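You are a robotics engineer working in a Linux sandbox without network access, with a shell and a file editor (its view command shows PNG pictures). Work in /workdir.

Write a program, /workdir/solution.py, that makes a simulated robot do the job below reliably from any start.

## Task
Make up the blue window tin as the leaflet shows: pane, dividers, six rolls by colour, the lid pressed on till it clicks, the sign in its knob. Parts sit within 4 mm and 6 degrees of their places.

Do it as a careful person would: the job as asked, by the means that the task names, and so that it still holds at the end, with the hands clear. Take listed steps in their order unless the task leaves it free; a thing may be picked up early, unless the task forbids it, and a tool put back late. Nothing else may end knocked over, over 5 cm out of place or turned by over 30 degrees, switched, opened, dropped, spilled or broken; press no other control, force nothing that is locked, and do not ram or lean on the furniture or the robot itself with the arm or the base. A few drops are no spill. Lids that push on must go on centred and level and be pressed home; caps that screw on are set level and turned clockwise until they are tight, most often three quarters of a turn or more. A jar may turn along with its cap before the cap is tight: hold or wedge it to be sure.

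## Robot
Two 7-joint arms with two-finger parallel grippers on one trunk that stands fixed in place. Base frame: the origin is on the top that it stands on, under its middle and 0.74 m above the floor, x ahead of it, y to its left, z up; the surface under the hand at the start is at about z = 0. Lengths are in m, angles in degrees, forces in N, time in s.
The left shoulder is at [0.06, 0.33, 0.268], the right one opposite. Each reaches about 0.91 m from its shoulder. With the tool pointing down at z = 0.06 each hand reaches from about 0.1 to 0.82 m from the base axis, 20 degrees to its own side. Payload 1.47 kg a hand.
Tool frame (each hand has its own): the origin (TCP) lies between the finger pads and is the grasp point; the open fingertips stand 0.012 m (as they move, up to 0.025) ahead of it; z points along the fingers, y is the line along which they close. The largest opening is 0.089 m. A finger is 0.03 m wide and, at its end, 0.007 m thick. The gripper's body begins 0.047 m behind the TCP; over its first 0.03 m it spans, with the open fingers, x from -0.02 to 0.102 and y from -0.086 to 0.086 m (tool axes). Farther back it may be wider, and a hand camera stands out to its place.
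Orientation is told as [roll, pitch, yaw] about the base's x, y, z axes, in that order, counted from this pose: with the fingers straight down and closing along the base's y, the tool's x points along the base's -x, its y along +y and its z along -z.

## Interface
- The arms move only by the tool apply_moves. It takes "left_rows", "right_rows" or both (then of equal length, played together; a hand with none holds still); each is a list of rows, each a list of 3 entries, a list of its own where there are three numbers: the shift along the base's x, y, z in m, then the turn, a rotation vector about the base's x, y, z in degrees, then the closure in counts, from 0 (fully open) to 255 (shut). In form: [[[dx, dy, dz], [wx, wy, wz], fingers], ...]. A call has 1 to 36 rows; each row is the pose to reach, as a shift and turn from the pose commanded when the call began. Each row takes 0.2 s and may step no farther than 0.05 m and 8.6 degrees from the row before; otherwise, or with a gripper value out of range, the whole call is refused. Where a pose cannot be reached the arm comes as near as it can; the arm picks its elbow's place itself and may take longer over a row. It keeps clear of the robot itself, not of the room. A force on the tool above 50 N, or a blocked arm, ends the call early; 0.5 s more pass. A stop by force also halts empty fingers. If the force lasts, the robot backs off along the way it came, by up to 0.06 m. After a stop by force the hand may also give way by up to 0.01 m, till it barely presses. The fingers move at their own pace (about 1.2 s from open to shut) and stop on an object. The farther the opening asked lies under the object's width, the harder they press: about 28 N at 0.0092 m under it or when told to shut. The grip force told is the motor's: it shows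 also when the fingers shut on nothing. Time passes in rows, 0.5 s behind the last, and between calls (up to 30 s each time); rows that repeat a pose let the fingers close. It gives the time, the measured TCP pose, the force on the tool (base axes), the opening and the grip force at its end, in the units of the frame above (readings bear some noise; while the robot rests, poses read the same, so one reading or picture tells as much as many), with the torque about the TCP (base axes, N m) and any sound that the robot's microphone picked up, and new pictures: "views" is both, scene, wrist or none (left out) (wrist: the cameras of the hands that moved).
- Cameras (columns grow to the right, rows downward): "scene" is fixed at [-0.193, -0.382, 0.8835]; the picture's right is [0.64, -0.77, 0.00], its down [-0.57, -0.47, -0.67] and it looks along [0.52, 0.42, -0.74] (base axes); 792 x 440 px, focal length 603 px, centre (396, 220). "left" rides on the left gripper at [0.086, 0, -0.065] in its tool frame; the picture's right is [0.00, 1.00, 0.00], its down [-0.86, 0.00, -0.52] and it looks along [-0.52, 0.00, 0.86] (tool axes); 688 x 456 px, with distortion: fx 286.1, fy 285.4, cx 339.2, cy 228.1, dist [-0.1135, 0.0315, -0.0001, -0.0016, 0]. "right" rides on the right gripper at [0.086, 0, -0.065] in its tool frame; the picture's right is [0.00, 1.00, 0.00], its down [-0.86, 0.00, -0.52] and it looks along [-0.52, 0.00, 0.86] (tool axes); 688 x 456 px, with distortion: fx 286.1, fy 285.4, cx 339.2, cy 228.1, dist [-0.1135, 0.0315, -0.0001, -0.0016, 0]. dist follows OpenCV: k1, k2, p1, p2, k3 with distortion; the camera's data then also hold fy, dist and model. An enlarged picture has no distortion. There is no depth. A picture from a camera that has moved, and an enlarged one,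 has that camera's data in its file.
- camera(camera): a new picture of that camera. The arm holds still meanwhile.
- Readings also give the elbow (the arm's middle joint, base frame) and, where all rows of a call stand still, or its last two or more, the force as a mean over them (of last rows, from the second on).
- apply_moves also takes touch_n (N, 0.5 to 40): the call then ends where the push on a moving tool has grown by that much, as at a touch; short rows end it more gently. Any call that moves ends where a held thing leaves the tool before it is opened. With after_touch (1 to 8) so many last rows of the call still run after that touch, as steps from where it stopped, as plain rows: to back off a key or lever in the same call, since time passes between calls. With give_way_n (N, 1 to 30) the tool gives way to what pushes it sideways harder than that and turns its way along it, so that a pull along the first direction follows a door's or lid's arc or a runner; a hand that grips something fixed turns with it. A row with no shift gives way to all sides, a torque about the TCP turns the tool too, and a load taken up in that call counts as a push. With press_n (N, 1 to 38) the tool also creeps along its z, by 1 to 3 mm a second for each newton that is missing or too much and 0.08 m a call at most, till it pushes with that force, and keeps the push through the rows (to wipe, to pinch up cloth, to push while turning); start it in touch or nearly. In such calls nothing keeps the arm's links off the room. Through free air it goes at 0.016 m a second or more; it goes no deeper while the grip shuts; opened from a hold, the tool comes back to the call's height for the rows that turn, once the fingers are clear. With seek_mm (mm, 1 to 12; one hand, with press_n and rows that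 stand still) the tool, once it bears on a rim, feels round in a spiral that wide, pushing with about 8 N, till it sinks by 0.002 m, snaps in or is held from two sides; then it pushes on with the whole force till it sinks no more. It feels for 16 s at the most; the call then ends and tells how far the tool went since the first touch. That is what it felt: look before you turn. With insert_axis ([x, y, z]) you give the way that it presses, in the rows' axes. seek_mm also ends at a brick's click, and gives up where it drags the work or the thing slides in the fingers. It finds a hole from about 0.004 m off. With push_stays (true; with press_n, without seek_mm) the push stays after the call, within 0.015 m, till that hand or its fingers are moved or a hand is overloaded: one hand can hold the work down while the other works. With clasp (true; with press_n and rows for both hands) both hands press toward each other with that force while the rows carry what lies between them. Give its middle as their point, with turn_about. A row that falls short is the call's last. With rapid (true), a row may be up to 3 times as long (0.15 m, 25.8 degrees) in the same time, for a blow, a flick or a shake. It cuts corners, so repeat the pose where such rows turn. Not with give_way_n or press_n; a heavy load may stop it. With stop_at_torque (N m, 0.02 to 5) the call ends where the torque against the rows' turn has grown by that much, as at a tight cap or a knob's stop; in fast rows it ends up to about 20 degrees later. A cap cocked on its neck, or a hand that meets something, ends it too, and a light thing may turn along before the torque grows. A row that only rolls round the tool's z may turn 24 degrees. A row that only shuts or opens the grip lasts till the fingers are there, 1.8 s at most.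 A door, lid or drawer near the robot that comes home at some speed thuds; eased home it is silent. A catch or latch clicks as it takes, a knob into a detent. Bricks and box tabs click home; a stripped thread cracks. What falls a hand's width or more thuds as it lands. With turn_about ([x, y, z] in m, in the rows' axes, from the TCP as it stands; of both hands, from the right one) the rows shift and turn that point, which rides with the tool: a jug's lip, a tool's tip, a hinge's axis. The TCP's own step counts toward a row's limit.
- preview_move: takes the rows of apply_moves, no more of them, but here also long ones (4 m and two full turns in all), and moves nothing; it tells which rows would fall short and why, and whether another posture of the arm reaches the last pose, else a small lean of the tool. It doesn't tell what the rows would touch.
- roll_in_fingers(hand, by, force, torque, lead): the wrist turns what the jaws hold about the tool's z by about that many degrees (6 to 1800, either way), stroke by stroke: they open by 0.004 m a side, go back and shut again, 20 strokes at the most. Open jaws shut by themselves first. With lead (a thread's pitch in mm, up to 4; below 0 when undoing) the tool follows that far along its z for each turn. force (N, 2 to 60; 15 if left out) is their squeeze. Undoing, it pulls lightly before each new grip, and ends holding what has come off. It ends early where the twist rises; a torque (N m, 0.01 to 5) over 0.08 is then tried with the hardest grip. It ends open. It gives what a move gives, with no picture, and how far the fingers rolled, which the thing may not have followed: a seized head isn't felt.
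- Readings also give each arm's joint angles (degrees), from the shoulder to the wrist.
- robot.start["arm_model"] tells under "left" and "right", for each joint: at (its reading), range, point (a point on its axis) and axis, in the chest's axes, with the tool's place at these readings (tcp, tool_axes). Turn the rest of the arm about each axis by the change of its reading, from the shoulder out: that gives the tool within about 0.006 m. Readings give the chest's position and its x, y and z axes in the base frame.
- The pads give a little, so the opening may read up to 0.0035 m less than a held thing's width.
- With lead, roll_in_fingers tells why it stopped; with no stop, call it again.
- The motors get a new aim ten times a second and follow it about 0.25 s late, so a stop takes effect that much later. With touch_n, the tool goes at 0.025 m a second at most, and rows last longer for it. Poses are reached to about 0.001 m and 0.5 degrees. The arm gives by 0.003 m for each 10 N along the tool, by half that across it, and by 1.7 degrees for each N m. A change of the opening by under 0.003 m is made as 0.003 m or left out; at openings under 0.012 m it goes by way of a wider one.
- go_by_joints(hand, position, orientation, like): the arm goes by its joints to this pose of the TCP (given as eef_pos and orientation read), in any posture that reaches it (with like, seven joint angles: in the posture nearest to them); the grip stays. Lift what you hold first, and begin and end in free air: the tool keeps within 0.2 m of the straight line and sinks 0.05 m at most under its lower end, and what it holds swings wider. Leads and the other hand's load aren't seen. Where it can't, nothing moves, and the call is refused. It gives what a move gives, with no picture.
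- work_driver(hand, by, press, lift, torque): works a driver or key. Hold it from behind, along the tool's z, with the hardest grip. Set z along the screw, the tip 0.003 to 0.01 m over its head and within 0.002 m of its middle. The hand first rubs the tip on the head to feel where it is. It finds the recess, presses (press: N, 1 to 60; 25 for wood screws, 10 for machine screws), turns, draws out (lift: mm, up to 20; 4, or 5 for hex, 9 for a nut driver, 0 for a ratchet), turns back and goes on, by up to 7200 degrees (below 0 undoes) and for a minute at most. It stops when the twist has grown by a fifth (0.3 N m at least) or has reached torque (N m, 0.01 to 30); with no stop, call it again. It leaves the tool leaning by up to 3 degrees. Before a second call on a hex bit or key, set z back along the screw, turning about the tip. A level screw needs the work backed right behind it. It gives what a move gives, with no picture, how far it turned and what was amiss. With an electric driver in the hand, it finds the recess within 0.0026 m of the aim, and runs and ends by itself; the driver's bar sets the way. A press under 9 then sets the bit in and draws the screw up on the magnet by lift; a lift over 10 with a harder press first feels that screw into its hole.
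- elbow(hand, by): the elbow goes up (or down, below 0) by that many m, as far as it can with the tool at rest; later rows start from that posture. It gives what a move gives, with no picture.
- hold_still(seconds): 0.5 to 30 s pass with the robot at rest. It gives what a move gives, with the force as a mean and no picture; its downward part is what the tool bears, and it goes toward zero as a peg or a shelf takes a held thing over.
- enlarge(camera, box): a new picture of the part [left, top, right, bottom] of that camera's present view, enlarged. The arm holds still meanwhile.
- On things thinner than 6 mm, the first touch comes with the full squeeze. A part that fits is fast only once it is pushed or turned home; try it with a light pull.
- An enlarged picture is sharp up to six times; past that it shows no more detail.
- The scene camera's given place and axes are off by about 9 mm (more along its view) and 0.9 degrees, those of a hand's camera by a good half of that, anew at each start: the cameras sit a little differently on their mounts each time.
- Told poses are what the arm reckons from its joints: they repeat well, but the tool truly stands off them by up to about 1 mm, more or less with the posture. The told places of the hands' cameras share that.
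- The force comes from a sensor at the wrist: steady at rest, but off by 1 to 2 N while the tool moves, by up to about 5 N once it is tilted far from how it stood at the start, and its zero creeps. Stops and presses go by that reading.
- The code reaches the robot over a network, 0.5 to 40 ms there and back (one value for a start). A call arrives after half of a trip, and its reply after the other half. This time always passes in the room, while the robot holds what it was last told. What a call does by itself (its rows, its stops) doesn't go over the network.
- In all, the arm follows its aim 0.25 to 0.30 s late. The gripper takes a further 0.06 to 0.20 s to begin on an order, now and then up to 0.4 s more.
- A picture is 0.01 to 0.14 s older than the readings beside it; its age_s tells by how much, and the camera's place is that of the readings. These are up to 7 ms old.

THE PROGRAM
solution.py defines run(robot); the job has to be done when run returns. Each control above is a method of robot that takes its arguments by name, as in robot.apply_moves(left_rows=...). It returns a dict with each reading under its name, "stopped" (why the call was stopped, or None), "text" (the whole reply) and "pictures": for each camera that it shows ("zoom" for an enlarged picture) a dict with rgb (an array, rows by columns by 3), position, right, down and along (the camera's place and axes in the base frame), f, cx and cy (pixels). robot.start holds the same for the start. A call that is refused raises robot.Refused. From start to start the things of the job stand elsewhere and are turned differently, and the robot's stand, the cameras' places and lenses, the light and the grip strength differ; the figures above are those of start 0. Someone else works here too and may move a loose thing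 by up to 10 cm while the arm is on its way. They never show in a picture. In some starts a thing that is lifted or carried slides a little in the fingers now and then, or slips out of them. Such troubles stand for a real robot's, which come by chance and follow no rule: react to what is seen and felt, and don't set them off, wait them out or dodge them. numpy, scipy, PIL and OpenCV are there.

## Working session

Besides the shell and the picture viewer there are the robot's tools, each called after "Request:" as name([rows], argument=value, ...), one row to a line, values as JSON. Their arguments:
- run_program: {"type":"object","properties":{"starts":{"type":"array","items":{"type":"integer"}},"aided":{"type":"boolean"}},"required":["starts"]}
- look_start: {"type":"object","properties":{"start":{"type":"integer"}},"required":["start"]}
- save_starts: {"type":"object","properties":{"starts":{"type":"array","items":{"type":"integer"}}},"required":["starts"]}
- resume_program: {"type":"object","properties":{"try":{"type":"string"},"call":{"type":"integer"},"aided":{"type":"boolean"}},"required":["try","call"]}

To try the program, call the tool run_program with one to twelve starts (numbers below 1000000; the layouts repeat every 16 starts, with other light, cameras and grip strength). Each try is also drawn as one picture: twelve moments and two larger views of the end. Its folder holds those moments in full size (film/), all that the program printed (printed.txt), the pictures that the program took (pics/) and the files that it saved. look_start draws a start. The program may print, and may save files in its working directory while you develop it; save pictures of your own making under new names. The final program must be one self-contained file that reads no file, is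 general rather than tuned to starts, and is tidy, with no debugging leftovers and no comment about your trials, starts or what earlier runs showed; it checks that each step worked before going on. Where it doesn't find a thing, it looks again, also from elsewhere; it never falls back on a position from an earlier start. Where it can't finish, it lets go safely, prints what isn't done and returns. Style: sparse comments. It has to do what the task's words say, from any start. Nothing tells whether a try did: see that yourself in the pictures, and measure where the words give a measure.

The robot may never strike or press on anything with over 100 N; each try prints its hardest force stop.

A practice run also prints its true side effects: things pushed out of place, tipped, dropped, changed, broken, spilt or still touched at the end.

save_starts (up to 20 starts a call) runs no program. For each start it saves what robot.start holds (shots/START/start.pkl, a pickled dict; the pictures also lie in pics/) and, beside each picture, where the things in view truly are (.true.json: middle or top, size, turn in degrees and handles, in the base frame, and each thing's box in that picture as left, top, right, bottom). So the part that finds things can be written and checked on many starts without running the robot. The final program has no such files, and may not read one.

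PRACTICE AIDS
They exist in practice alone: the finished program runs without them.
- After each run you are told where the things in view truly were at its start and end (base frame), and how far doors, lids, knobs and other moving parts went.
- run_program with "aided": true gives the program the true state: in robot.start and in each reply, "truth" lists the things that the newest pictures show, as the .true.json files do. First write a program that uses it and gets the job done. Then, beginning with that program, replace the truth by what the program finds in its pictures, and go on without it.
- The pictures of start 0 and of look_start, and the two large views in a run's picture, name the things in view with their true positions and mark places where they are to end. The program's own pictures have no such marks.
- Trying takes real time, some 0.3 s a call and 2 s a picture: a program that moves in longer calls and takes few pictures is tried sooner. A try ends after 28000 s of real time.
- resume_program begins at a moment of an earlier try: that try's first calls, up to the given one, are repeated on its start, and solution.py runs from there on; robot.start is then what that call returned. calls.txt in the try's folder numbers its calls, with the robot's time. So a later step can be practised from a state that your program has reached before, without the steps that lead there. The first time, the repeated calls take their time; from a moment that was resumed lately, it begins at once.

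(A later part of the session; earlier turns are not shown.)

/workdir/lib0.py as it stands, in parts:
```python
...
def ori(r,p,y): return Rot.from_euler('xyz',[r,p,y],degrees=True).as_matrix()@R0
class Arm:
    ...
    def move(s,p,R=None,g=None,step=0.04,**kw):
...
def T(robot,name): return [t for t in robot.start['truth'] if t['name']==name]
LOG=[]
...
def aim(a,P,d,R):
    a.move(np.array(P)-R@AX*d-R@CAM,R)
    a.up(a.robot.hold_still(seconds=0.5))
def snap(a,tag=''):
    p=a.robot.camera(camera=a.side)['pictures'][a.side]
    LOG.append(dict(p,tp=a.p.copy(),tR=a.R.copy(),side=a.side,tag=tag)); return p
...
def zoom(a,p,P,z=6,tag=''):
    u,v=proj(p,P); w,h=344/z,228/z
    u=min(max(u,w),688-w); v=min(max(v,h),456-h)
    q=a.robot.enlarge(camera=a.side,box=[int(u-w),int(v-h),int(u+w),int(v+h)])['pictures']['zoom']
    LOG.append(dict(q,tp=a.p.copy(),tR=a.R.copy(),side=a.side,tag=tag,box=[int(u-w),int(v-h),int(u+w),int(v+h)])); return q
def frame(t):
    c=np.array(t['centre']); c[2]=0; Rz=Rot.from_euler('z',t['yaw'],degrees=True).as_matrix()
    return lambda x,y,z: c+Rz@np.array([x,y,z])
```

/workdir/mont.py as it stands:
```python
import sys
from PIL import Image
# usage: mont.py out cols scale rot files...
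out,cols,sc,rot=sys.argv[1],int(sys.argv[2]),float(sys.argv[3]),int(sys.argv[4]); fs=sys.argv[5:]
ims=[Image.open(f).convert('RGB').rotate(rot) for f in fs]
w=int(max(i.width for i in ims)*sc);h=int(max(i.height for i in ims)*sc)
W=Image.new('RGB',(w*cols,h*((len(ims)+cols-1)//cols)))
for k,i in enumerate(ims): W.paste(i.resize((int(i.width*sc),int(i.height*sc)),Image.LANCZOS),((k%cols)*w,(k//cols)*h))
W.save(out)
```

View /workdir/v/a.png

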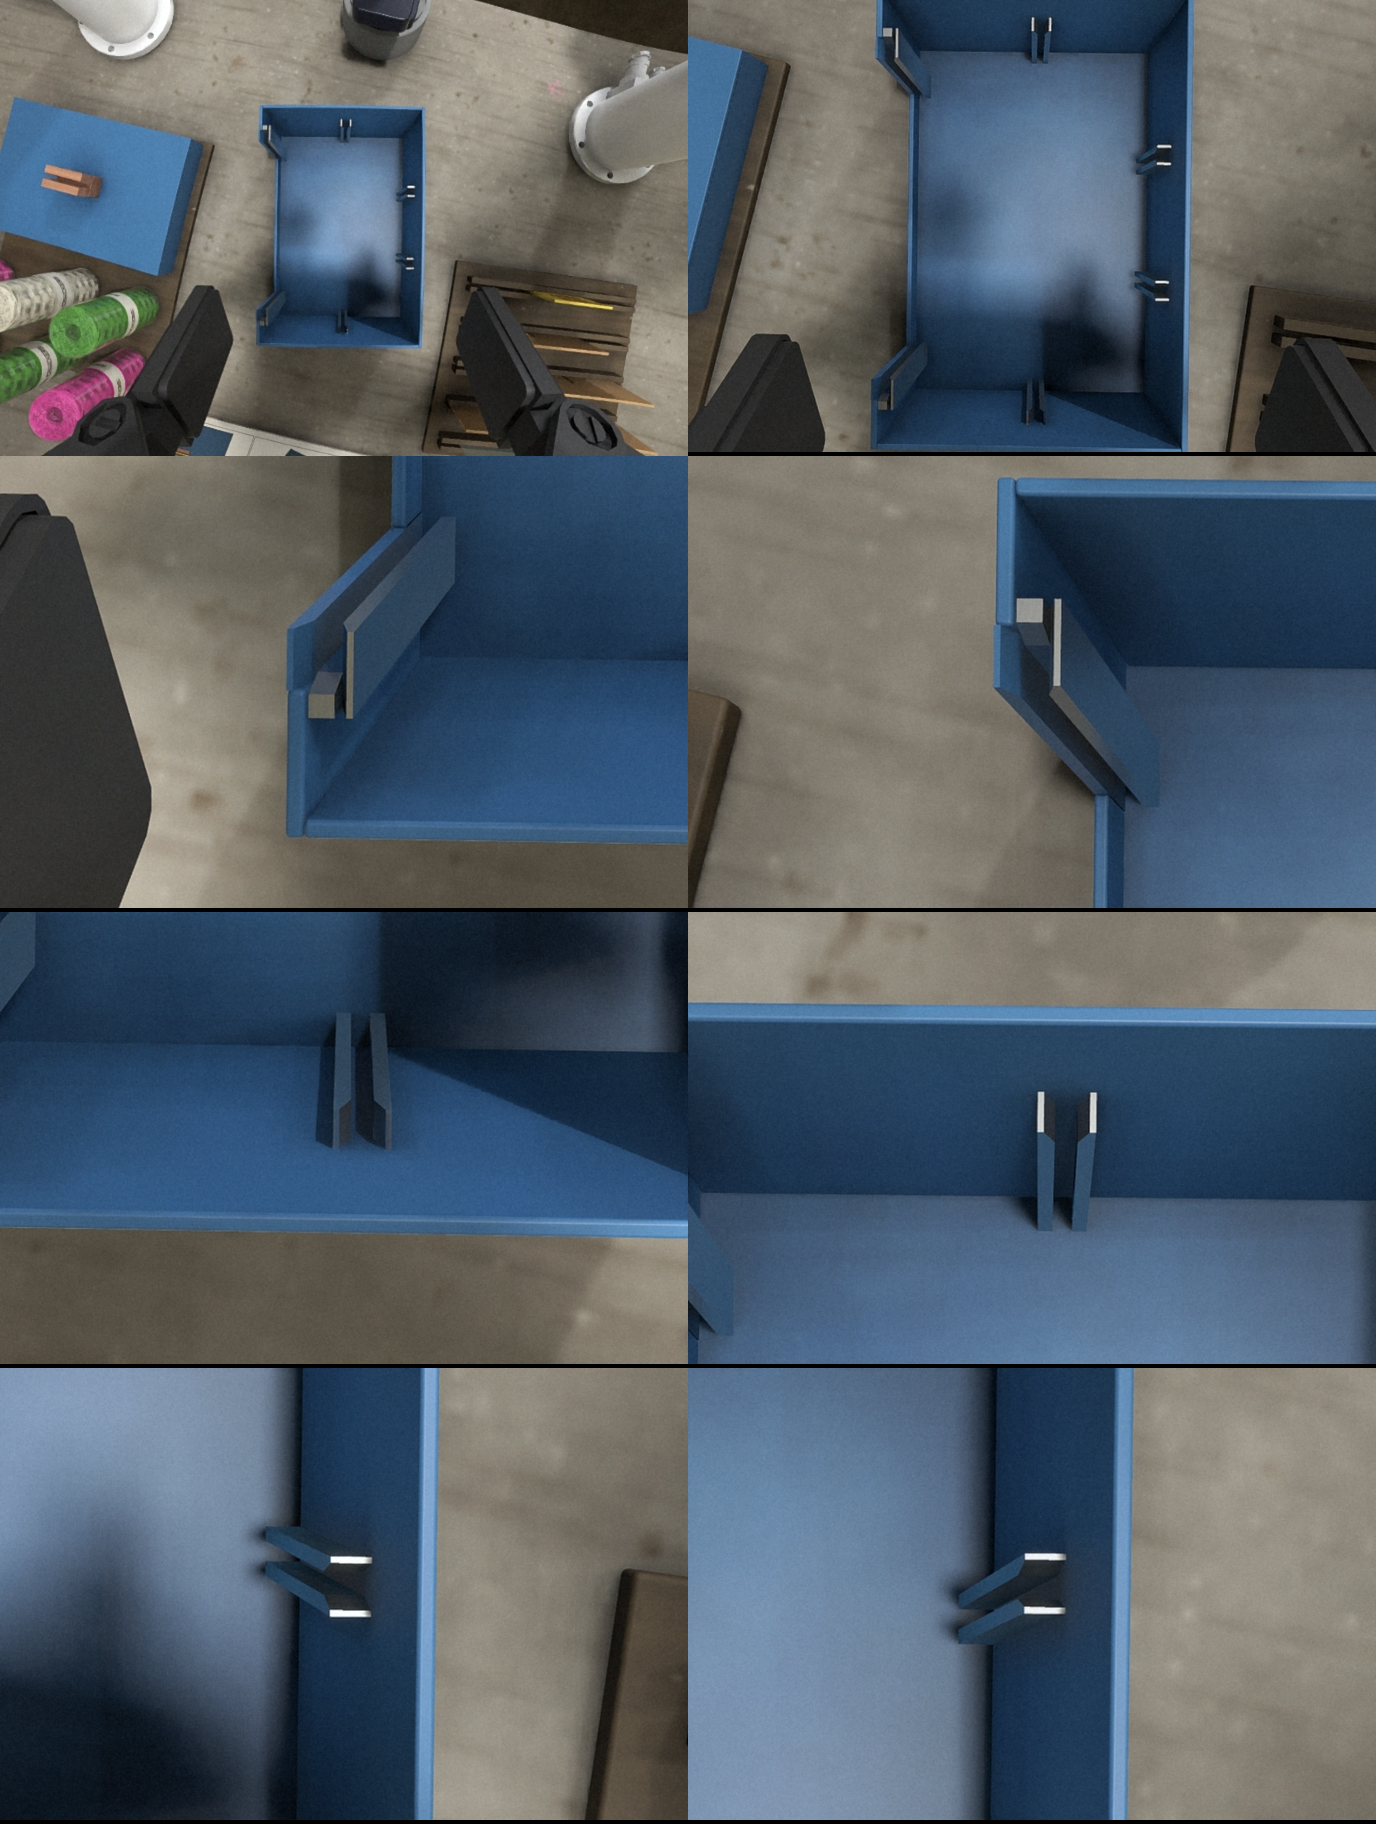

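```bash
cd /workdir/runs/005_start1/pics;  python3 /workdir/mont.py /workdir/v/a.png 2 1 180 026_left.png 027_zoom.png 028_zoom.png 029_zoom.png 030_zoom.png 032_zoom.png 040_zoom.png 065_zoom.png
```

```text
(no output)
```

View /workdir/v/a.png

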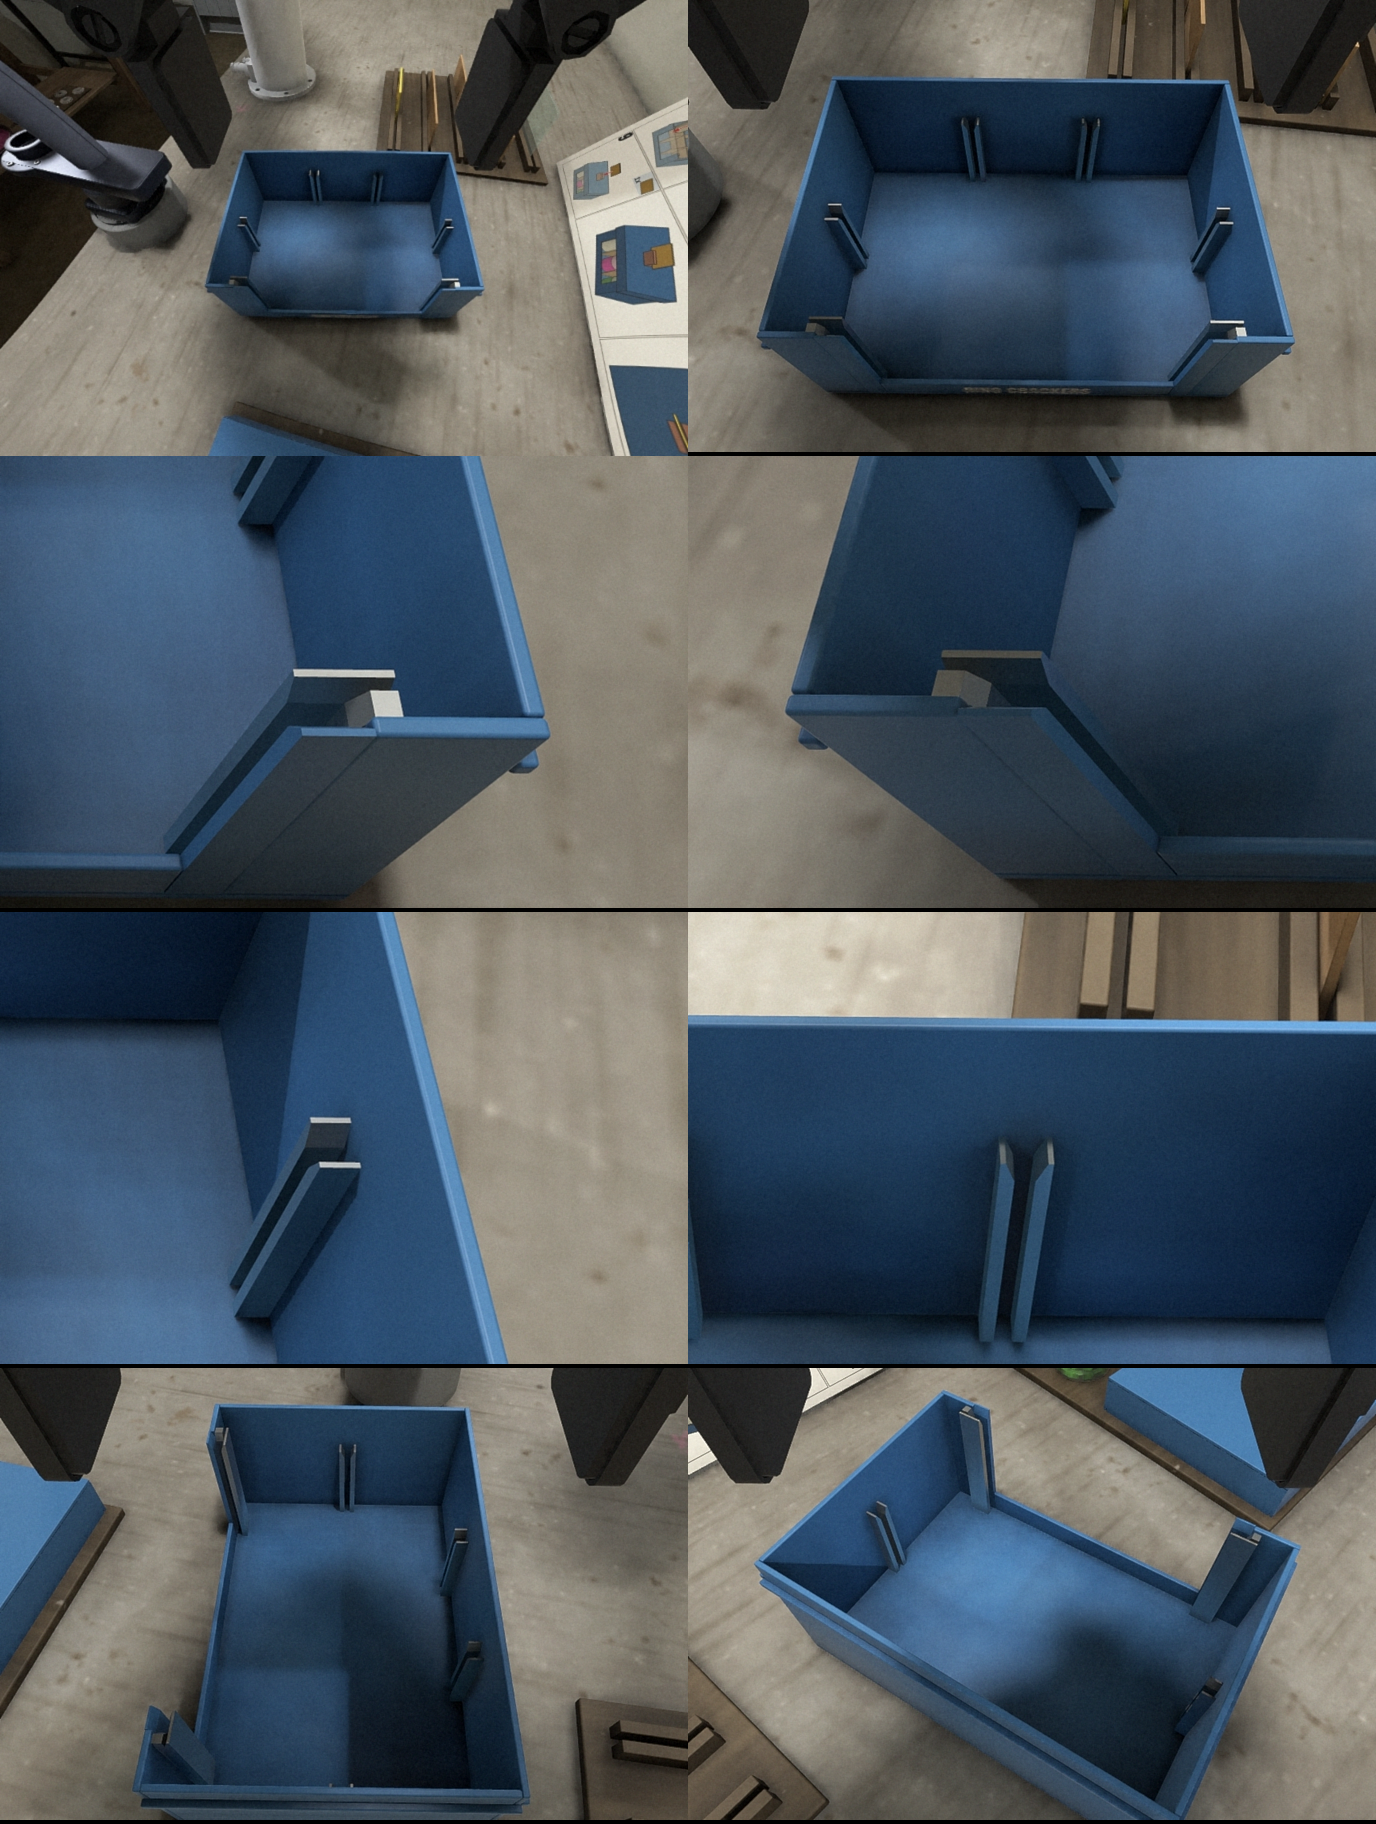

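```bash
cd /workdir; cat > geo.py <<'EOF'
import numpy as np, cv2, pickle
from scipy.spatial.transform import Rotation as Rot
from scipy.optimize import least_squares
OFF=0.5
def pose(p,c=None):
    R=np.array([p['right'],p['down'],p['along']],float).T
    U,_,Vt=np.linalg.svd(R); R=U@Vt; C=np.array(p['position'],float)
    if c is not None: C=C+R@c[:3]; R=R@Rot.from_rotvec(c[3:6]).as_matrix()
    return C,R
def proj(p,P,c=None):
    C,R=pose(p,c); v=(np.asarray(P,float)-C)@R
    x,y=v[...,0]/v[...,2],v[...,1]/v[...,2]
    if 'dist' in p:
        k1,k2,p1,p2,k3=p['dist']; r2=x*x+y*y; k=1+k1*r2+k2*r2**2+k3*r2**3
        x,y=x*k+2*p1*x*y+p2*(r2+2*x*x),y*k+p1*(r2+2*y*y)+2*p2*x*y
    return np.stack([p['cx']+p['f']*x-OFF,p['cy']+p.get('fy',p['f'])*y-OFF],-1)
def rays(p,uv,c=None):
    uv=np.asarray(uv,float).reshape(-1,2)+OFF
    K=np.array([[p['f'],0,p['cx']],[0,p.get('fy',p['f']),p['cy']],[0,0,1]])
    n=cv2.undistortPointsIter(uv[:,None],K,np.array(p.get('dist',np.zeros(5)),float),None,None,(3,30,1e-9))[:,0]
    C,R=pose(p,c); d=np.c_[n,np.ones(len(n))]@R.T
    return C,d/np.linalg.norm(d,axis=1)[:,None]
def onz(p,uv,z,c=None):
    C,d=rays(p,uv,c); return C+d*((z-C[2])/d[:,2])[:,None]
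def tri(obs,c=None):
    A=np.zeros((3,3));b=np.zeros(3)
    for p,uv in obs:
        C,d=rays(p,uv,c); M=np.eye(3)-np.outer(d[0],d[0]); A+=M;b+=M@C
    return np.linalg.solve(A,b)
def ortho(p,c,z,x0,x1,y0,y1,res):
    xs=np.arange(x0,x1,res); ys=np.arange(y0,y1,res)
    X,Y=np.meshgrid(xs,ys); P=np.stack([X,Y,np.full_like(X,z)],-1)
    uv=proj(p,P,c).astype(np.float32)
    C,R=pose(p,c); v=(P-C)@R; bad=(v[...,2]<0.02)|(np.hypot(v[...,0],v[...,1])>1.7*v[...,2]); uv[bad]=-10
    return cv2.remap(p['rgb'],uv[...,0],uv[...,1],cv2.INTER_LINEAR),uv
EOF
cat > t1.py <<'EOF'
from geo import *
import geo
L=pickle.load(open('runs/005_start1/log.pkl','rb'))
for i,p in enumerate(L):
    if i<9 or 'dist' in p: print(i,p['tag'],p['f'],p['cx'],p['cy'],p.get('box'),p['position'],p['tp'])
sift=cv2.SIFT_create(contrastThreshold=0.008)
V=[p for p in L if 'dist' in p or p['f']<700]
feats=[]
for p in V:
    o,uv=ortho(p,None,0,0,0.6,-0.3,0.35,0.0007)
    g=cv2.cvtColor(o,cv2.COLOR_RGB2GRAY)
    oi=o.astype(int); m=((oi[...,0]>=oi[...,2])&(g>70)).astype(np.uint8); m=cv2.erode(m,np.ones((21,21)))
    k,d=sift.detectAndCompute(g,m); xy=np.array([q.pt for q in k])
    px=proj(p,np.c_[xy*0.0007+[0,-0.3],np.zeros(len(xy))])
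    feats.append((xy,d,px))
M=[]
for i in range(len(V)):
    for j in range(i):
        if np.allclose(V[i]['position'],V[j]['position'],atol=2e-3): continue
        ms=cv2.BFMatcher().knnMatch(feats[i][1],feats[j][1],k=2)
        g=[(a.queryIdx,a.trainIdx) for a,b in ms if a.distance<0.75*b.distance and np.linalg.norm(feats[i][0][a.queryIdx]-feats[j][0][a.trainIdx])<30]
        if len(g)>8: g=np.array(g); M.append((i,j,feats[i][2][g[:,0]],feats[j][2][g[:,1]]))
print(len(M),sum(len(m[2]) for m in M))
def res(c): return np.concatenate([(onz(V[i],a,0,c)-onz(V[j],b,0,c))[:,:2].ravel() for i,j,a,b in M])*1000
for geo.OFF in (0,0.5):
    r=least_squares(res,np.zeros(6),loss='cauchy',f_scale=0.5,x_scale=1e-3)
    print(geo.OFF,r.x[:3]*1000,np.degrees(r.x[3:]),np.median(abs(r.fun)),r.cost)
for i,j,a,b in M:
    d=(onz(V[i],a,0,r.x)-onz(V[j],b,0,r.x))[:,:2]*1000
    if len(a)>60: print(i,j,len(a),np.median(d,0).round(2),np.median(abs(d-np.median(d,0))).round(2))
np.save('cal1.npy',r.x)
EOF
python3 t1.py
```

```text
0 14,31 286.1 339.2 228.1 None [0.2622 0.0136 0.3511] [0.3018 0.0249 0.2501]
1  533.1 340.9 224.2 [168, 115, 512, 343] [0.2622 0.0136 0.3511] [0.3018 0.0249 0.2501]
2 (0.085, -0.07, 0.08) 1583.8 756.2 -289.1 [210, 280, 325, 356] [0.2622 0.0136 0.3511] [0.3018 0.0249 0.2501]
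3 (-0.085, -0.07, 0.08) 1587.4 762.7 726.2 [209, 103, 324, 179] [0.2622 0.0136 0.3511] [0.3018 0.0249 0.2501]
4 (0.105, 0, 0.06) 1607.1 341.1 -367.8 [282, 293, 397, 369] [0.2622 0.0136 0.3511] [0.3018 0.0249 0.2501]
5 (-0.105, 0, 0.06) 1610.7 341.1 804.3 [282, 90, 397, 166] [0.2622 0.0136 0.3511] [0.3018 0.0249 0.2501]
6 (0.036, 0.07, 0.06) 1646.0 -60.9 12.4 [350, 226, 465, 302] [0.2622 0.0136 0.3511] [0.3018 0.0249 0.2501]
7 (-0.036, 0.07, 0.06) 1647.9 -61.1 429.2 [350, 156, 465, 232] [0.2622 0.0136 0.3511] [0.3018 0.0249 0.2501]
8 14,0 286.1 339.2 228.1 None [ 0.1124 -0.0251  0.3069] [ 0.1972 -0.0026  0.2418]
16 104,0 286.1 339.2 228.1 None [ 0.3029 -0.1366  0.3059] [ 0.2805 -0.0516  0.241 ]
24 194,0 286.1 339.2 228.1 None [0.4156 0.0547 0.3066] [0.3309 0.0317 0.2413]
26 104,31 286.1 339.2 228.1 None [0.2661 0.013  0.3506] [0.2546 0.0531 0.2498]
34 14,0 286.1 339.2 228.1 None [ 0.1124 -0.0245  0.3073] [ 0.1972 -0.0019  0.2424]
42 -45,0 286.1 339.2 228.1 None [0.1517 0.1251 0.3062] [0.2146 0.0642 0.241 ]
69 2448
0 [-0.13805432  2.85903985  3.84320826] [-0.15630082 -0.27615085 -0.20116879] 0.43755472557349684 541.6047212495978
0.5 [-0.28983372  2.48743486  4.60732381] [-0.13076408 -0.32870964 -0.16309749] 0.41947691100185924 532.7672580901849
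8 0 122 [0.26 0.16] 0.42
8 2 63 [-0.37 -0.01] 0.46
8 3 77 [-0.27  0.01] 0.43
8 4 103 [0.53 0.1 ] 0.54
12 0 78 [0.09 0.14] 0.36
12 8 82 [-0.15 -0.03] 0.5
13 3 70 [-0.19 -0.08] 0.31
13 11 62 [-0.15  0.3 ] 0.27
```

```bash
cd /workdir; cat > t2.py <<'EOF'
from geo import *
from PIL import Image
L=pickle.load(open('runs/005_start1/log.pkl','rb'))
c=np.load('cal1.npy')
def blue(p):
    a=cv2.GaussianBlur(p['rgb'].astype(np.float32),(0,0),0.7); return (a[...,2]-a[...,0])/(a.sum(-1)+30)
def W(t,P):
    return np.asarray(P)@Rot.from_euler('z',t[2]).as_matrix().T+[t[0],t[1],0]
def segs(a,b,H=0.09):
    return [((-a,b,H),(a,b,H),(0,1,0)),((a,-b,H),(a,b,H),(1,0,0)),((-a,-b,H),(-a,b,H),(-1,0,0)),((-a,-b,H),(-0.08,-b,H),(0,-1,0)),((a,-b,H),(0.08,-b,H),(0,-1,0))]
x=np.r_[c,0.2644,0.0135,np.radians(14),0.1115,0.0765,0.09]
for it,w in enumerate([0.004,0.002,0.0012]):
    obs=[]
    for k,p in enumerate(L):
        B=blue(p); C,_=pose(p,x[:6])
        for si,(A,Bb,n) in enumerate(segs(*x[9:12])):
            s=np.linspace(0.05,0.95,30 if si<3 else 6)[:,None]; P=W(x[6:9],np.array(A)*(1-s)+np.array(Bb)*s); N=Rot.from_euler('z',x[8]).apply(n)
            v=C-P; ok=(v@N)/v[:,2]<(-0.27 if si<3 else -0.02)
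            o=np.linspace(-w,w,41); uv=proj(p,P[:,None]+o[None,:,None]*N,x[:6]).astype(np.float32)
            ok&=(uv[...,0].min(1)>2)&(uv[...,0].max(1)<685)&(uv[...,1].min(1)>2)&(uv[...,1].max(1)<453)
            pr=cv2.remap(B,uv[...,0],uv[...,1],cv2.INTER_LINEAR)
            for i in np.where(ok)[0]:
                hi,lo=pr[i,:5].mean(),pr[i,-5:].mean()
                if hi-lo<0.12 or lo>0: continue
                g=np.maximum(-np.diff(pr[i]),0)**2; m=(g*(o[1:]+o[:-1])/2).sum()/g.sum()
                obs.append((k,si,s[i,0],proj(p,P[i]+m*N,x[:6])))
    G={}
    for k,si,s,uv in obs: G.setdefault((k,si),[]).append(uv)
    def res(x,split=False):
        out={}
        S=segs(*x[9:12])
        for (k,si),uv in G.items():
            Q=onz(L[k],np.array(uv),x[11],x[:6]); N=Rot.from_euler('z',x[8]).apply(S[si][2])
            out[k,si]=(Q-W(x[6:9],S[si][0]))@N*1000
        return out if split else np.r_[np.concatenate(list(out.values())),(x[11]-0.09)*1e5]
    r=least_squares(res,x,loss='soft_l1',f_scale=0.2,x_scale=1e-3); x=r.x
    print(x[:3]*1000,np.degrees(x[3:6]),x[6:8],np.degrees(x[8]),x[9:],np.median(abs(r.fun)))
for k,v in res(x,True).items(): print(k,int(L[k[0]]['f']),len(v),np.median(v).round(2),v.std().round(2),end=' | ')
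np.save('fit1.npy',x)
EOF
python3 t2.py
```

```text
[-0.83360192  1.87963217 10.07000707] [-0.2439663  -0.20002013 -0.02107786] [0.2642119  0.01359758] 13.240665943991752 [0.10870873 0.07431232 0.08999983] 0.22299967596573458
[-0.72446399  2.55338926 10.9621102 ] [-0.1272862 -0.2140577 -0.2027259] [0.26423392 0.01373126] 13.350321712597603 [0.10859072 0.07420872 0.0899999 ] 0.12890479927871365
[-0.884902    2.86253227 11.91265687] [-0.08469419 -0.17180592 -0.40125428] [0.26421428 0.01382886] 13.533658093213516 [0.10823134 0.07399797 0.08999995] 0.13324297967799964
(0, 1) 286 1 0.04 0.0 | (0, 2) 286 2 -0.17 0.02 | (0, 3) 286 5 -0.08 0.03 | (0, 4) 286 6 -0.25 0.06 | (1, 0) 533 20 0.32 0.1 | (1, 1) 533 5 -0.2 0.04 | (1, 3) 533 4 -0.19 0.07 | (1, 4) 533 6 -0.11 0.03 | (2, 1) 1583 13 0.01 0.04 | (2, 4) 1583 6 -0.03 0.09 | (3, 2) 1587 12 -0.07 0.03 | (3, 3) 1587 6 -0.12 0.09 | (4, 1) 1607 23 0.12 0.07 | (5, 2) 1610 23 0.06 0.05 | (6, 0) 1646 10 0.35 0.03 | (7, 0) 1647 11 0.36 0.02 | (8, 0) 286 6 -0.25 0.06 | (8, 3) 286 6 -0.13 0.11 | (9, 0) 532 21 0.08 0.11 | (9, 1) 532 4 -0.01 0.06 | (9, 3) 532 6 0.03 0.1 | (9, 4) 532 5 0.12 0.03 | (10, 1) 1608 14 0.05 0.08 | (10, 4) 1608 6 0.23 0.1 | (11, 3) 1605 6 0.17 0.09 | (12, 1) 1638 27 0.25 0.11 | (14, 0) 1649 14 0.21 0.04 | (15, 0) 1647 11 0.12 0.05 | (16, 2) 286 8 -0.21 0.09 | (17, 0) 533 11 -0.27 0.09 | (17, 1) 533 29 0.17 0.09 | (17, 2) 533 16 0.12 0.18 | (18, 1) 1616 8 0.2 0.01 | (19, 2) 1601 7 0.17 0.04 | (20, 1) 1635 18 0.22 0.01 | (21, 2) 1619 18 0.35 0.09 | (22, 0) 1653 18 0.27 0.2 | (23, 0) 1647 18 0.04 0.03 | (24, 0) 286 6 -0.27 0.11 | (24, 4) 286 6 -0.03 0.06 | (25, 0) 533 30 -0.0 0.07 | (25, 2) 533 17 -0.58 0.23 | (25, 3) 533 6 -0.09 0.04 | (25, 4) 533 6 -0.01 0.07 | (26, 0) 286 5 -0.14 0.07 | (26, 1) 286 17 -0.12 0.04 |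 (26, 2) 286 3 -0.12 0.04 | (26, 3) 286 1 -0.14 0.0 | (26, 4) 286 1 -0.09 0.0 | (27, 0) 532 30 -0.09 0.06 | (27, 1) 532 30 -0.14 0.06 | (27, 2) 532 30 0.01 0.08 | (27, 3) 532 6 -0.13 0.05 | (27, 4) 532 6 0.01 0.03 | (28, 1) 1598 9 -0.19 0.02 | (28, 4) 1598 6 0.05 0.07 | (29, 2) 1587 9 -0.11 0.02 | (29, 3) 1587 6 -0.07 0.08 | (30, 1) 1637 15 -0.13 0.03 | (31, 2) 1618 15 0.0 0.01 | (32, 0) 1638 16 -0.02 0.04 | (33, 0) 1631 15 0.07 0.02 | (34, 0) 286 13 -0.37 0.06 | (34, 3) 286 4 -0.15 0.1 | (35, 0) 533 30 -0.2 0.14 | (35, 1) 533 17 -0.1 0.06 | (35, 3) 533 6 0.23 0.09 | (35, 4) 533 1 0.31 0.0 | (36, 1) 1610 14 -0.14 0.07 | (36, 4) 1610 6 0.43 0.09 | (37, 3) 1603 6 0.36 0.1 | (38, 1) 1640 28 0.03 0.1 | (40, 0) 1649 14 -0.15 0.05 | (41, 0) 1646 10 -0.23 0.02 | (42, 3) 286 1 0.42 0.0 | (43, 1) 532 30 -0.15 0.09 | (43, 3) 532 6 -0.12 0.37 | (43, 4) 532 5 -0.19 0.04 | 
```

```bash
cd /workdir; sed -i 's/(x\[11\]-0.09)\*1e5\]/(x[11]-0.09)*1e7,(x[9]-0.1114)*1e7]/' t2.py; sed -i 's/^for k,v in res/#/' t2.py; python3 t2.py
cat > t3.py <<'EOF'
from geo import *
from PIL import Image
L=pickle.load(open('runs/005_start1/log.pkl','rb')); x=np.load('fit1.npy')
Rz=Rot.from_euler('z',x[8]).as_matrix(); T=np.array([x[6],x[7],0])
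def loc(P): return (P-T)@Rz*1000
def flip(u,v): return (687-u,455-v)
def show(name,obs):
    P=tri([(L[k],uv) for k,uv in obs],x[:6]); print(name,loc(P).round(1),[np.round(proj(L[k],P,x[:6])-uv,1) for k,uv in obs])
# +x post
show('window corner top +x',[(2,(287,173)),(18,flip(302,272))])
show('guide strip inner end +x',[(2,(353,175)),(18,flip(294,214))])
show('guide strip outer end +x',[(2,(353,262)),(18,flip(394,215))])
show('stop block +x outer/front',[(2,(309,262)),(18,flip(402,261))])
show('stop block +x inner/back',[(2,(334,243)),(18,flip(371,235))])
show('outer corner',[(2,(287,380)),(18,flip(549,278))])
show('strip bottom',[(2,(455,61)),(18,flip(164,378))])
show('end guide tip +x,+y',[(4,(391,207)),(20,flip(311,206))])
show('end guide bottom +x,-y',[(4,(337,101)),(20,flip(235,402))])
show('back guide tip',[(6,(331,242)),(22,flip(314,250))])
def at(name,k,uv,z): print(name,loc(onz(L[k],uv,z,x[:6])).round(1))
at('end guide -x floor',5,[(350,318),(364,318),(385,318),(399,318),(300,283)],0.003)
at('end guide +x floor',4,[(337,101),(351,101),(370,102),(385,102),(200,133)],0.003)
at('back guide floor',6,[(266,159),(266,172),(266,194),(266,206),(302,100)],0.003)
at('back guide floor',7,[(270,228),(270,240),(270,262),(270,275),(306,100)],0.003)
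at('pane strip floor',3,[(470,350),(470,290),(440,211)],0.003)
at('pane strip floor',2,[(455,61),(455,125),(420,198)],0.003)
for z in (0.059,0.062,0.065):
  at('end guide top %g'%z,5,[(350,180),(357,180),(402,180),(409,180),(350,220),(409,220)],z)
  at('back guide top %g'%z,6,[(331,189),(331,195),(331,242),(331,248),(372,190)],z)
  at('back guide top %g'%z,7,[(337,185),(337,192),(337,239),(337,246),(377,186)],z)
for z in (0.084,0.087,0.09):
  at('pane top %g'%z,3,[(329,143),(355,143),(329,161),(366,143),(373,143),(366,230),(306,231),(313,231),(306,170),(310,22),(326,22)],z)
EOF
python3 t3.py
```

```text
[-0.67678093  2.81397177  4.02423663] [-0.03585669 -0.24132099  0.01502923] [0.26418305 0.01354219] 13.189840683741657 [0.1114     0.07614745 0.09      ] 0.2431556795089193
[-0.75115006  3.64863241  4.66857943] [ 0.1062831  -0.21931629 -0.21440533] [0.26420517 0.01367123] 13.355203589745905 [0.1114     0.07613882 0.09      ] 0.1490637385711061
[-1.04317302  4.12342887  4.81226531] [ 0.18373999 -0.15528083 -0.47435602] [0.26417778 0.01374766] 13.607882112974332 [0.1114     0.07617146 0.09      ] 0.16487134143582174
window corner top +x [ 76.8 -75.3  93.1] [array([-0.2,  1.2]), array([ 1.5, -0. ])]
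guide strip inner end +x [ 78.1 -65.7  89.6] [array([-0.3,  2.1]), array([ 2.4, -0. ])]
guide strip outer end +x [ 92.3 -65.5  89.3] [array([-0.4,  1.9]), array([ 2.3, -0.1])]
stop block +x outer/front [ 92.  -72.5  90. ] [array([-0.2,  0.9]), array([ 1.1, -0. ])]
stop block +x inner/back [ 88.8 -68.6  89.5] [array([ 0.1, -0.4]), array([-0.4,  0. ])]
outer corner [110.6 -75.3  91.8] [array([-0.5,  2.3]), array([ 2.8, -0. ])]
strip bottom [ 78.1 -65.3   5.7] [array([-0.3,  2.2]), array([2.6, 0. ])]
end guide tip +x,+y [101.9   8.8  64. ] [array([ 0.2, -3. ]), array([-3. ,  0.3])]
end guide bottom +x,-y [101.1  -1.    6.3] [array([-0.2,  2. ]), array([ 2.1, -0.1])]
back guide tip [35.5 65.7 65.5] [array([ -1.2, -25.9]), array([-22.9,   2.4])]
end guide -x floor [[-102.2   -0.9    3. ]
 [-102.3    2.     3. ]
 [-102.3    6.5    3. ]
 [-102.4    9.5    3. ]
 [-109.6  -11.7    3. ]]
end guide +x floor [[101.6  -1.    3. ]
 [101.6   2.    3. ]
 [101.7   6.    3. ]
 [101.7   9.2   3. ]
 [108.8 -30.2   3. ]]
back guide floor [[31.2 67.1  3. ]
 [33.9 67.1  3. ]
 [38.4 67.2  3. ]
 [40.9 67.2  3. ]
 [18.8 74.4  3. ]]
back guide floor [[-41.3  66.9   3. ]
 [-38.8  67.    3. ]
 [-34.2  67.    3. ]
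 [-31.5  67.1   3. ]
 [-68.1  74.1   3. ]]
pane strip floor [[ -79.1  -65.9    3. ]
 [ -92.1  -66.1    3. ]
 [-109.1  -72.8    3. ]]
pane strip floor [[ 78.3 -65.7   3. ]
 [ 92.1 -65.5   3. ]
 [108.  -72.9   3. ]]
end guide top 0.059 [[-109.8   -1.2   59. ]
 [-109.9    0.    59. ]
 [-110.     8.1   59. ]
 [-110.     9.3   59. ]
 [-102.7   -1.1   59. ]
 [-102.8    9.4   59. ]]
back guide top 0.059 [[31.5 67.4 59. ]
 [32.5 67.4 59. ]
 [40.7 67.5 59. ]
 [41.8 67.5 59. ]
 [31.6 74.6 59. ]]
back guide top 0.059 [[-41.9  67.5  59. ]
 [-40.6  67.5  59. ]
 [-32.5  67.6  59. ]
 [-31.2  67.6  59. ]
 [-41.8  74.4  59. ]]
end guide top 0.062 [[-108.7   -1.2   62. ]
 [-108.7    0.    62. ]
 [-108.8    8.    62. ]
 [-108.8    9.2   62. ]
 [-101.6   -1.1   62. ]
 [-101.7    9.3   62. ]]
back guide top 0.062 [[31.2 66.7 62. ]
 [32.2 66.7 62. ]
 [40.3 66.8 62. ]
 [41.4 66.8 62. ]
 [31.3 73.8 62. ]]
back guide top 0.062 [[-41.4  66.8  62. ]
 [-40.2  66.8  62. ]
 [-32.1  66.9  62. ]
 [-30.9  66.9  62. ]
 [-41.3  73.7  62. ]]
end guide top 0.065 [[-107.5   -1.2   65. ]
 [-107.5    0.    65. ]
 [-107.6    7.9   65. ]
 [-107.6    9.1   65. ]
 [-100.5   -1.1   65. ]
 [-100.6    9.2   65. ]]
back guide top 0.065 [[30.9 66.  65. ]
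 [31.9 66.  65. ]
 [39.9 66.1 65. ]
 [41.  66.1 65. ]
 [31.  73.  65. ]]
back guide top 0.065 [[-40.9  66.   65. ]
 [-39.8  66.1  65. ]
 [-31.7  66.2  65. ]
 [-30.5  66.2  65. ]
 [-40.9  72.9  65. ]]
pane top 0.084 [[ -93.9  -74.3   84. ]
 [ -93.9  -70.    84. ]
 [ -90.9  -74.3   84. ]
 [ -93.9  -68.2   84. ]
 [ -94.   -67.    84. ]
 [ -79.5  -68.    84. ]
 [ -79.3  -77.9   84. ]
 [ -79.3  -76.8   84. ]
 [ -89.4  -78.1   84. ]
 [-113.9  -77.8   84. ]
 [-113.9  -75.1   84. ]]
pane top 0.087 [[ -92.8  -73.5   87. ]
 [ -92.8  -69.2   87. ]
 [ -89.8  -73.4   87. ]
 [ -92.8  -67.4   87. ]
 [ -92.9  -66.3   87. ]
 [ -78.6  -67.2   87. ]
 [ -78.3  -77.1   87. ]
 [ -78.3  -75.9   87. ]
 [ -88.3  -77.2   87. ]
 [-112.5  -76.9   87. ]
 [-112.6  -74.3   87. ]]
pane top 0.09 [[ -91.7  -72.6   90. ]
 [ -91.7  -68.4   90. ]
 [ -88.8  -72.6   90. ]
 [ -91.7  -66.7   90. ]
 [ -91.8  -65.5   90. ]
 [ -77.7  -66.5   90. ]
 [ -77.4  -76.2   90. ]
 [ -77.4  -75.    90. ]
 [ -87.3  -76.3   90. ]
 [-111.2  -76.    90. ]
 [-111.2  -73.4   90. ]]
```

```bash
cd /workdir
cat lib0.py > solution.py; cat >> solution.py <<'EOF'
def run(robot):
    L=Arm(robot,'left'); Rr=Arm(robot,'right')
    t=T(robot,'long divider')[0]; F=frame(t)
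    aim(L,F(0,-0.05,0.04),0.3,ori(0,0,0))
    p=snap(L); zoom(L,p,F(0,-0.05,0.04),2)
    zoom(L,p,F(0.036,0,0.05),6); zoom(L,p,F(-0.03,-0.05,0.03),6); zoom(L,p,F(0.0,-0.15,0.04),6); zoom(L,p,F(0.05,0.05,0.06),4)
    aim(L,F(0,-0.05,0.04),0.3,ori(0,0,88))
    p=snap(L); zoom(L,p,F(0,-0.05,0.04),2)
    L.move(L.p+[0,0,0.05]); aim(L,F(0,-0.15,0.04),0.3,ori(0,0,178))
    p=snap(L); zoom(L,p,F(0.0,-0.15,0.04),6)
    t=T(robot,'blue tin lid')[0]; F=frame(t)
    aim(Rr,F(0,0,0.04),0.3,ori(0,0,88))
    p=snap(Rr); zoom(Rr,p,F(0,0,0.04),2); zoom(Rr,p,F(0,0,0.05),6)
    t=T(robot,'pink cracker roll')[0]; F=frame(t)
    aim(Rr,F(0,0,0.025),0.25,ori(0,0,88))
    p=snap(Rr); zoom(Rr,p,F(0,0,0.025),4)
    aim(Rr,F(0,0,0.025),0.25,ori(0,0,0))
    p=snap(Rr); zoom(Rr,p,F(0,0,0.025),4)
    Rr.move(Rr.p+[0,0,0.1]); Rr.move(Rr.p,ori(0,0,130));Rr.move(Rr.p,ori(0,0,268))
    aim(Rr,F(0,0,0.025),0.3,ori(0,0,268))
    p=snap(Rr); zoom(Rr,p,F(0,0,0.025),4)
    pickle.dump(LOG,open('log.pkl','wb'))
EOF
```

```text
(no output)
```

Request:
run_program(starts=[0], aided=true)

```text
start 0: the program ran to its end; ended at 31 s after 37 calls; force stops 0; side effects: none; picture: runs/006_start0/film.png
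truly, at the start (base frame, m): blue window tin middle [0.314, 0.148, 0.045], turned 152.0 degrees; window pane middle [0.493, 0.438, 0.05], turned -92.0 degrees; long divider middle [0.443, 0.44, 0.036], turned -92.0 degrees; short divider middle [0.342, 0.415, 0.036], turned -92.0 degrees; short divider middle [0.394, 0.473, 0.036], turned -92.0 degrees; yellow sign middle [0.293, 0.447, 0.036], turned -92.0 degrees; white cracker roll middle [0.386, -0.199, 0.057], turned 97.0 degrees; white cracker roll middle [0.458, -0.265, 0.057], turned 120.0 degrees; pink cracker roll middle [0.356, -0.355, 0.025], turned 174.0 degrees; pink cracker roll middle [0.471, -0.074, 0.057], turned -126.0 degrees; green cracker roll middle [0.379, -0.058, 0.057], turned 79.0 degrees; green cracker roll middle [0.462, -0.158, 0.057], turned -86.0 degrees; blue tin lid middle [0.209, -0.136, 0.038], turned 88.0 degrees; roll board middle [0.329, -0.145, 0.004], turned -96.0 degrees; cracker tin leaflet middle [0.628, 0.136, 0.133], turned -96.0 degrees; slotted board middle [0.393, 0.443, 0.011], turned -92.0 degrees
truly, at the end (base frame, m): blue window tin middle [0.314, 0.148, 0.045], turned 152.0 degrees; window pane middle [0.493, 0.438, 0.05], turned -92.0 degrees; long divider middle [0.443, 0.44, 0.036], turned -92.0 degrees; short divider middle [0.342, 0.415, 0.036], turned -92.0 degrees; short divider middle [0.394, 0.473, 0.036], turned -92.0 degrees; yellow sign middle [0.293, 0.447, 0.036], turned -92.0 degrees; white cracker roll middle [0.386, -0.199, 0.057], turned 97.0 degrees; white cracker roll middle [0.458, -0.265, 0.057], turned 120.0 degrees; pink cracker roll middle [0.356, -0.355, 0.025], turned 174.0 degrees; pink cracker roll middle [0.471, -0.074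, 0.057], turned -126.0 degrees; green cracker roll middle [0.379, -0.058, 0.057], turned 79.0 degrees; green cracker roll middle [0.462, -0.158, 0.057], turned -86.0 degrees; blue tin lid middle [0.209, -0.136, 0.038], turned 88.0 degrees; slotted board middle [0.393, 0.443, 0.011], turned -92.0 degrees; roll board middle [0.329, -0.145, 0.004], turned -96.0 degrees; cracker tin leaflet middle [0.628, 0.136, 0.133], turned -96.0 degrees
left -> [0.3236 0.4417 0.2316] at [0.3234 0.4416 0.2315] [-0.1, 0.0, 0.0] None
left -> [0.3906 0.3724 0.2316] at [0.3911 0.3724 0.2319] [0.2, 0.1, 88.1] None
left -> [0.3908 0.3725 0.2817] at [0.3903 0.3726 0.2819] [0.1, 0.1, 87.8] None
left -> [0.3624 0.4428 0.2316] at [0.3626 0.4425 0.231 ] [0.0, 0.0, 178.3] None
right -> [ 0.2066 -0.2054  0.2316] at [ 0.2195 -0.2024  0.2373] [-0.8, 0.3, 81.1] stopped in row 11 (right hand): the arm was blocked (forearm on something outside); the commanded pose is now the measured one
right -> [ 0.3545 -0.3985  0.1738] at [ 0.2214 -0.207   0.2351] [-1.7, 0.9, 80.9] stopped in row 2 (right hand): the arm was blocked (forearm on something outside); the commanded pose is now the measured one
right -> [ 0.3125 -0.355   0.1738] at [ 0.2285 -0.2215  0.2273] [-2.3, 1.3, 73.8] stopped in row 3 (right hand): the arm was blocked (forearm on something outside); the commanded pose is now the measured one
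right -> [ 0.2285 -0.2215  0.3272] at [ 0.2285 -0.2226  0.2481] [-2.4, 0.8, 73.4] stopped in row 3 (right hand): the arm was blocked (forearm on something outside); the commanded pose is now the measured one
right -> [ 0.2285 -0.2226  0.2481] at [ 0.2291 -0.2248  0.2477] [-2.4, 1.2, 74.2] stopped in row 2 (right hand): the arm was blocked (forearm on something outside); the commanded pose is now the measured one
right -> [ 0.2291 -0.2248  0.2477] at [ 0.2291 -0.2251  0.2478] [0.0, 0.3, -92.2] None
right -> [ 0.3584 -0.2856  0.2166] at [ 0.3588 -0.2858  0.2161] [-0.1, 0.0, -92.0] None
```

```bash
cd /workdir; cd $(ls -d runs/* | tail -1)/pics; pwd; ls *.png | tr '\n' ' '; python3 /workdir/mont.py /workdir/v/a.png 2 1 180 $(ls *zoom.png | head -7);  python3 /workdir/mont.py /workdir/v/b.png 2 1 180 $(ls *zoom.png | tail -5)
```

```text
/workdir/runs/006_start0/pics
000_left.png 000_right.png 000_scene.png 003_left.png 004_zoom.png 005_zoom.png 006_zoom.png 007_zoom.png 008_zoom.png 012_left.png 013_zoom.png 018_left.png 019_zoom.png 022_right.png 023_zoom.png 024_zoom.png 028_right.png 029_zoom.png 032_right.png 033_zoom.png 041_right.png 042_zoom.png 
```

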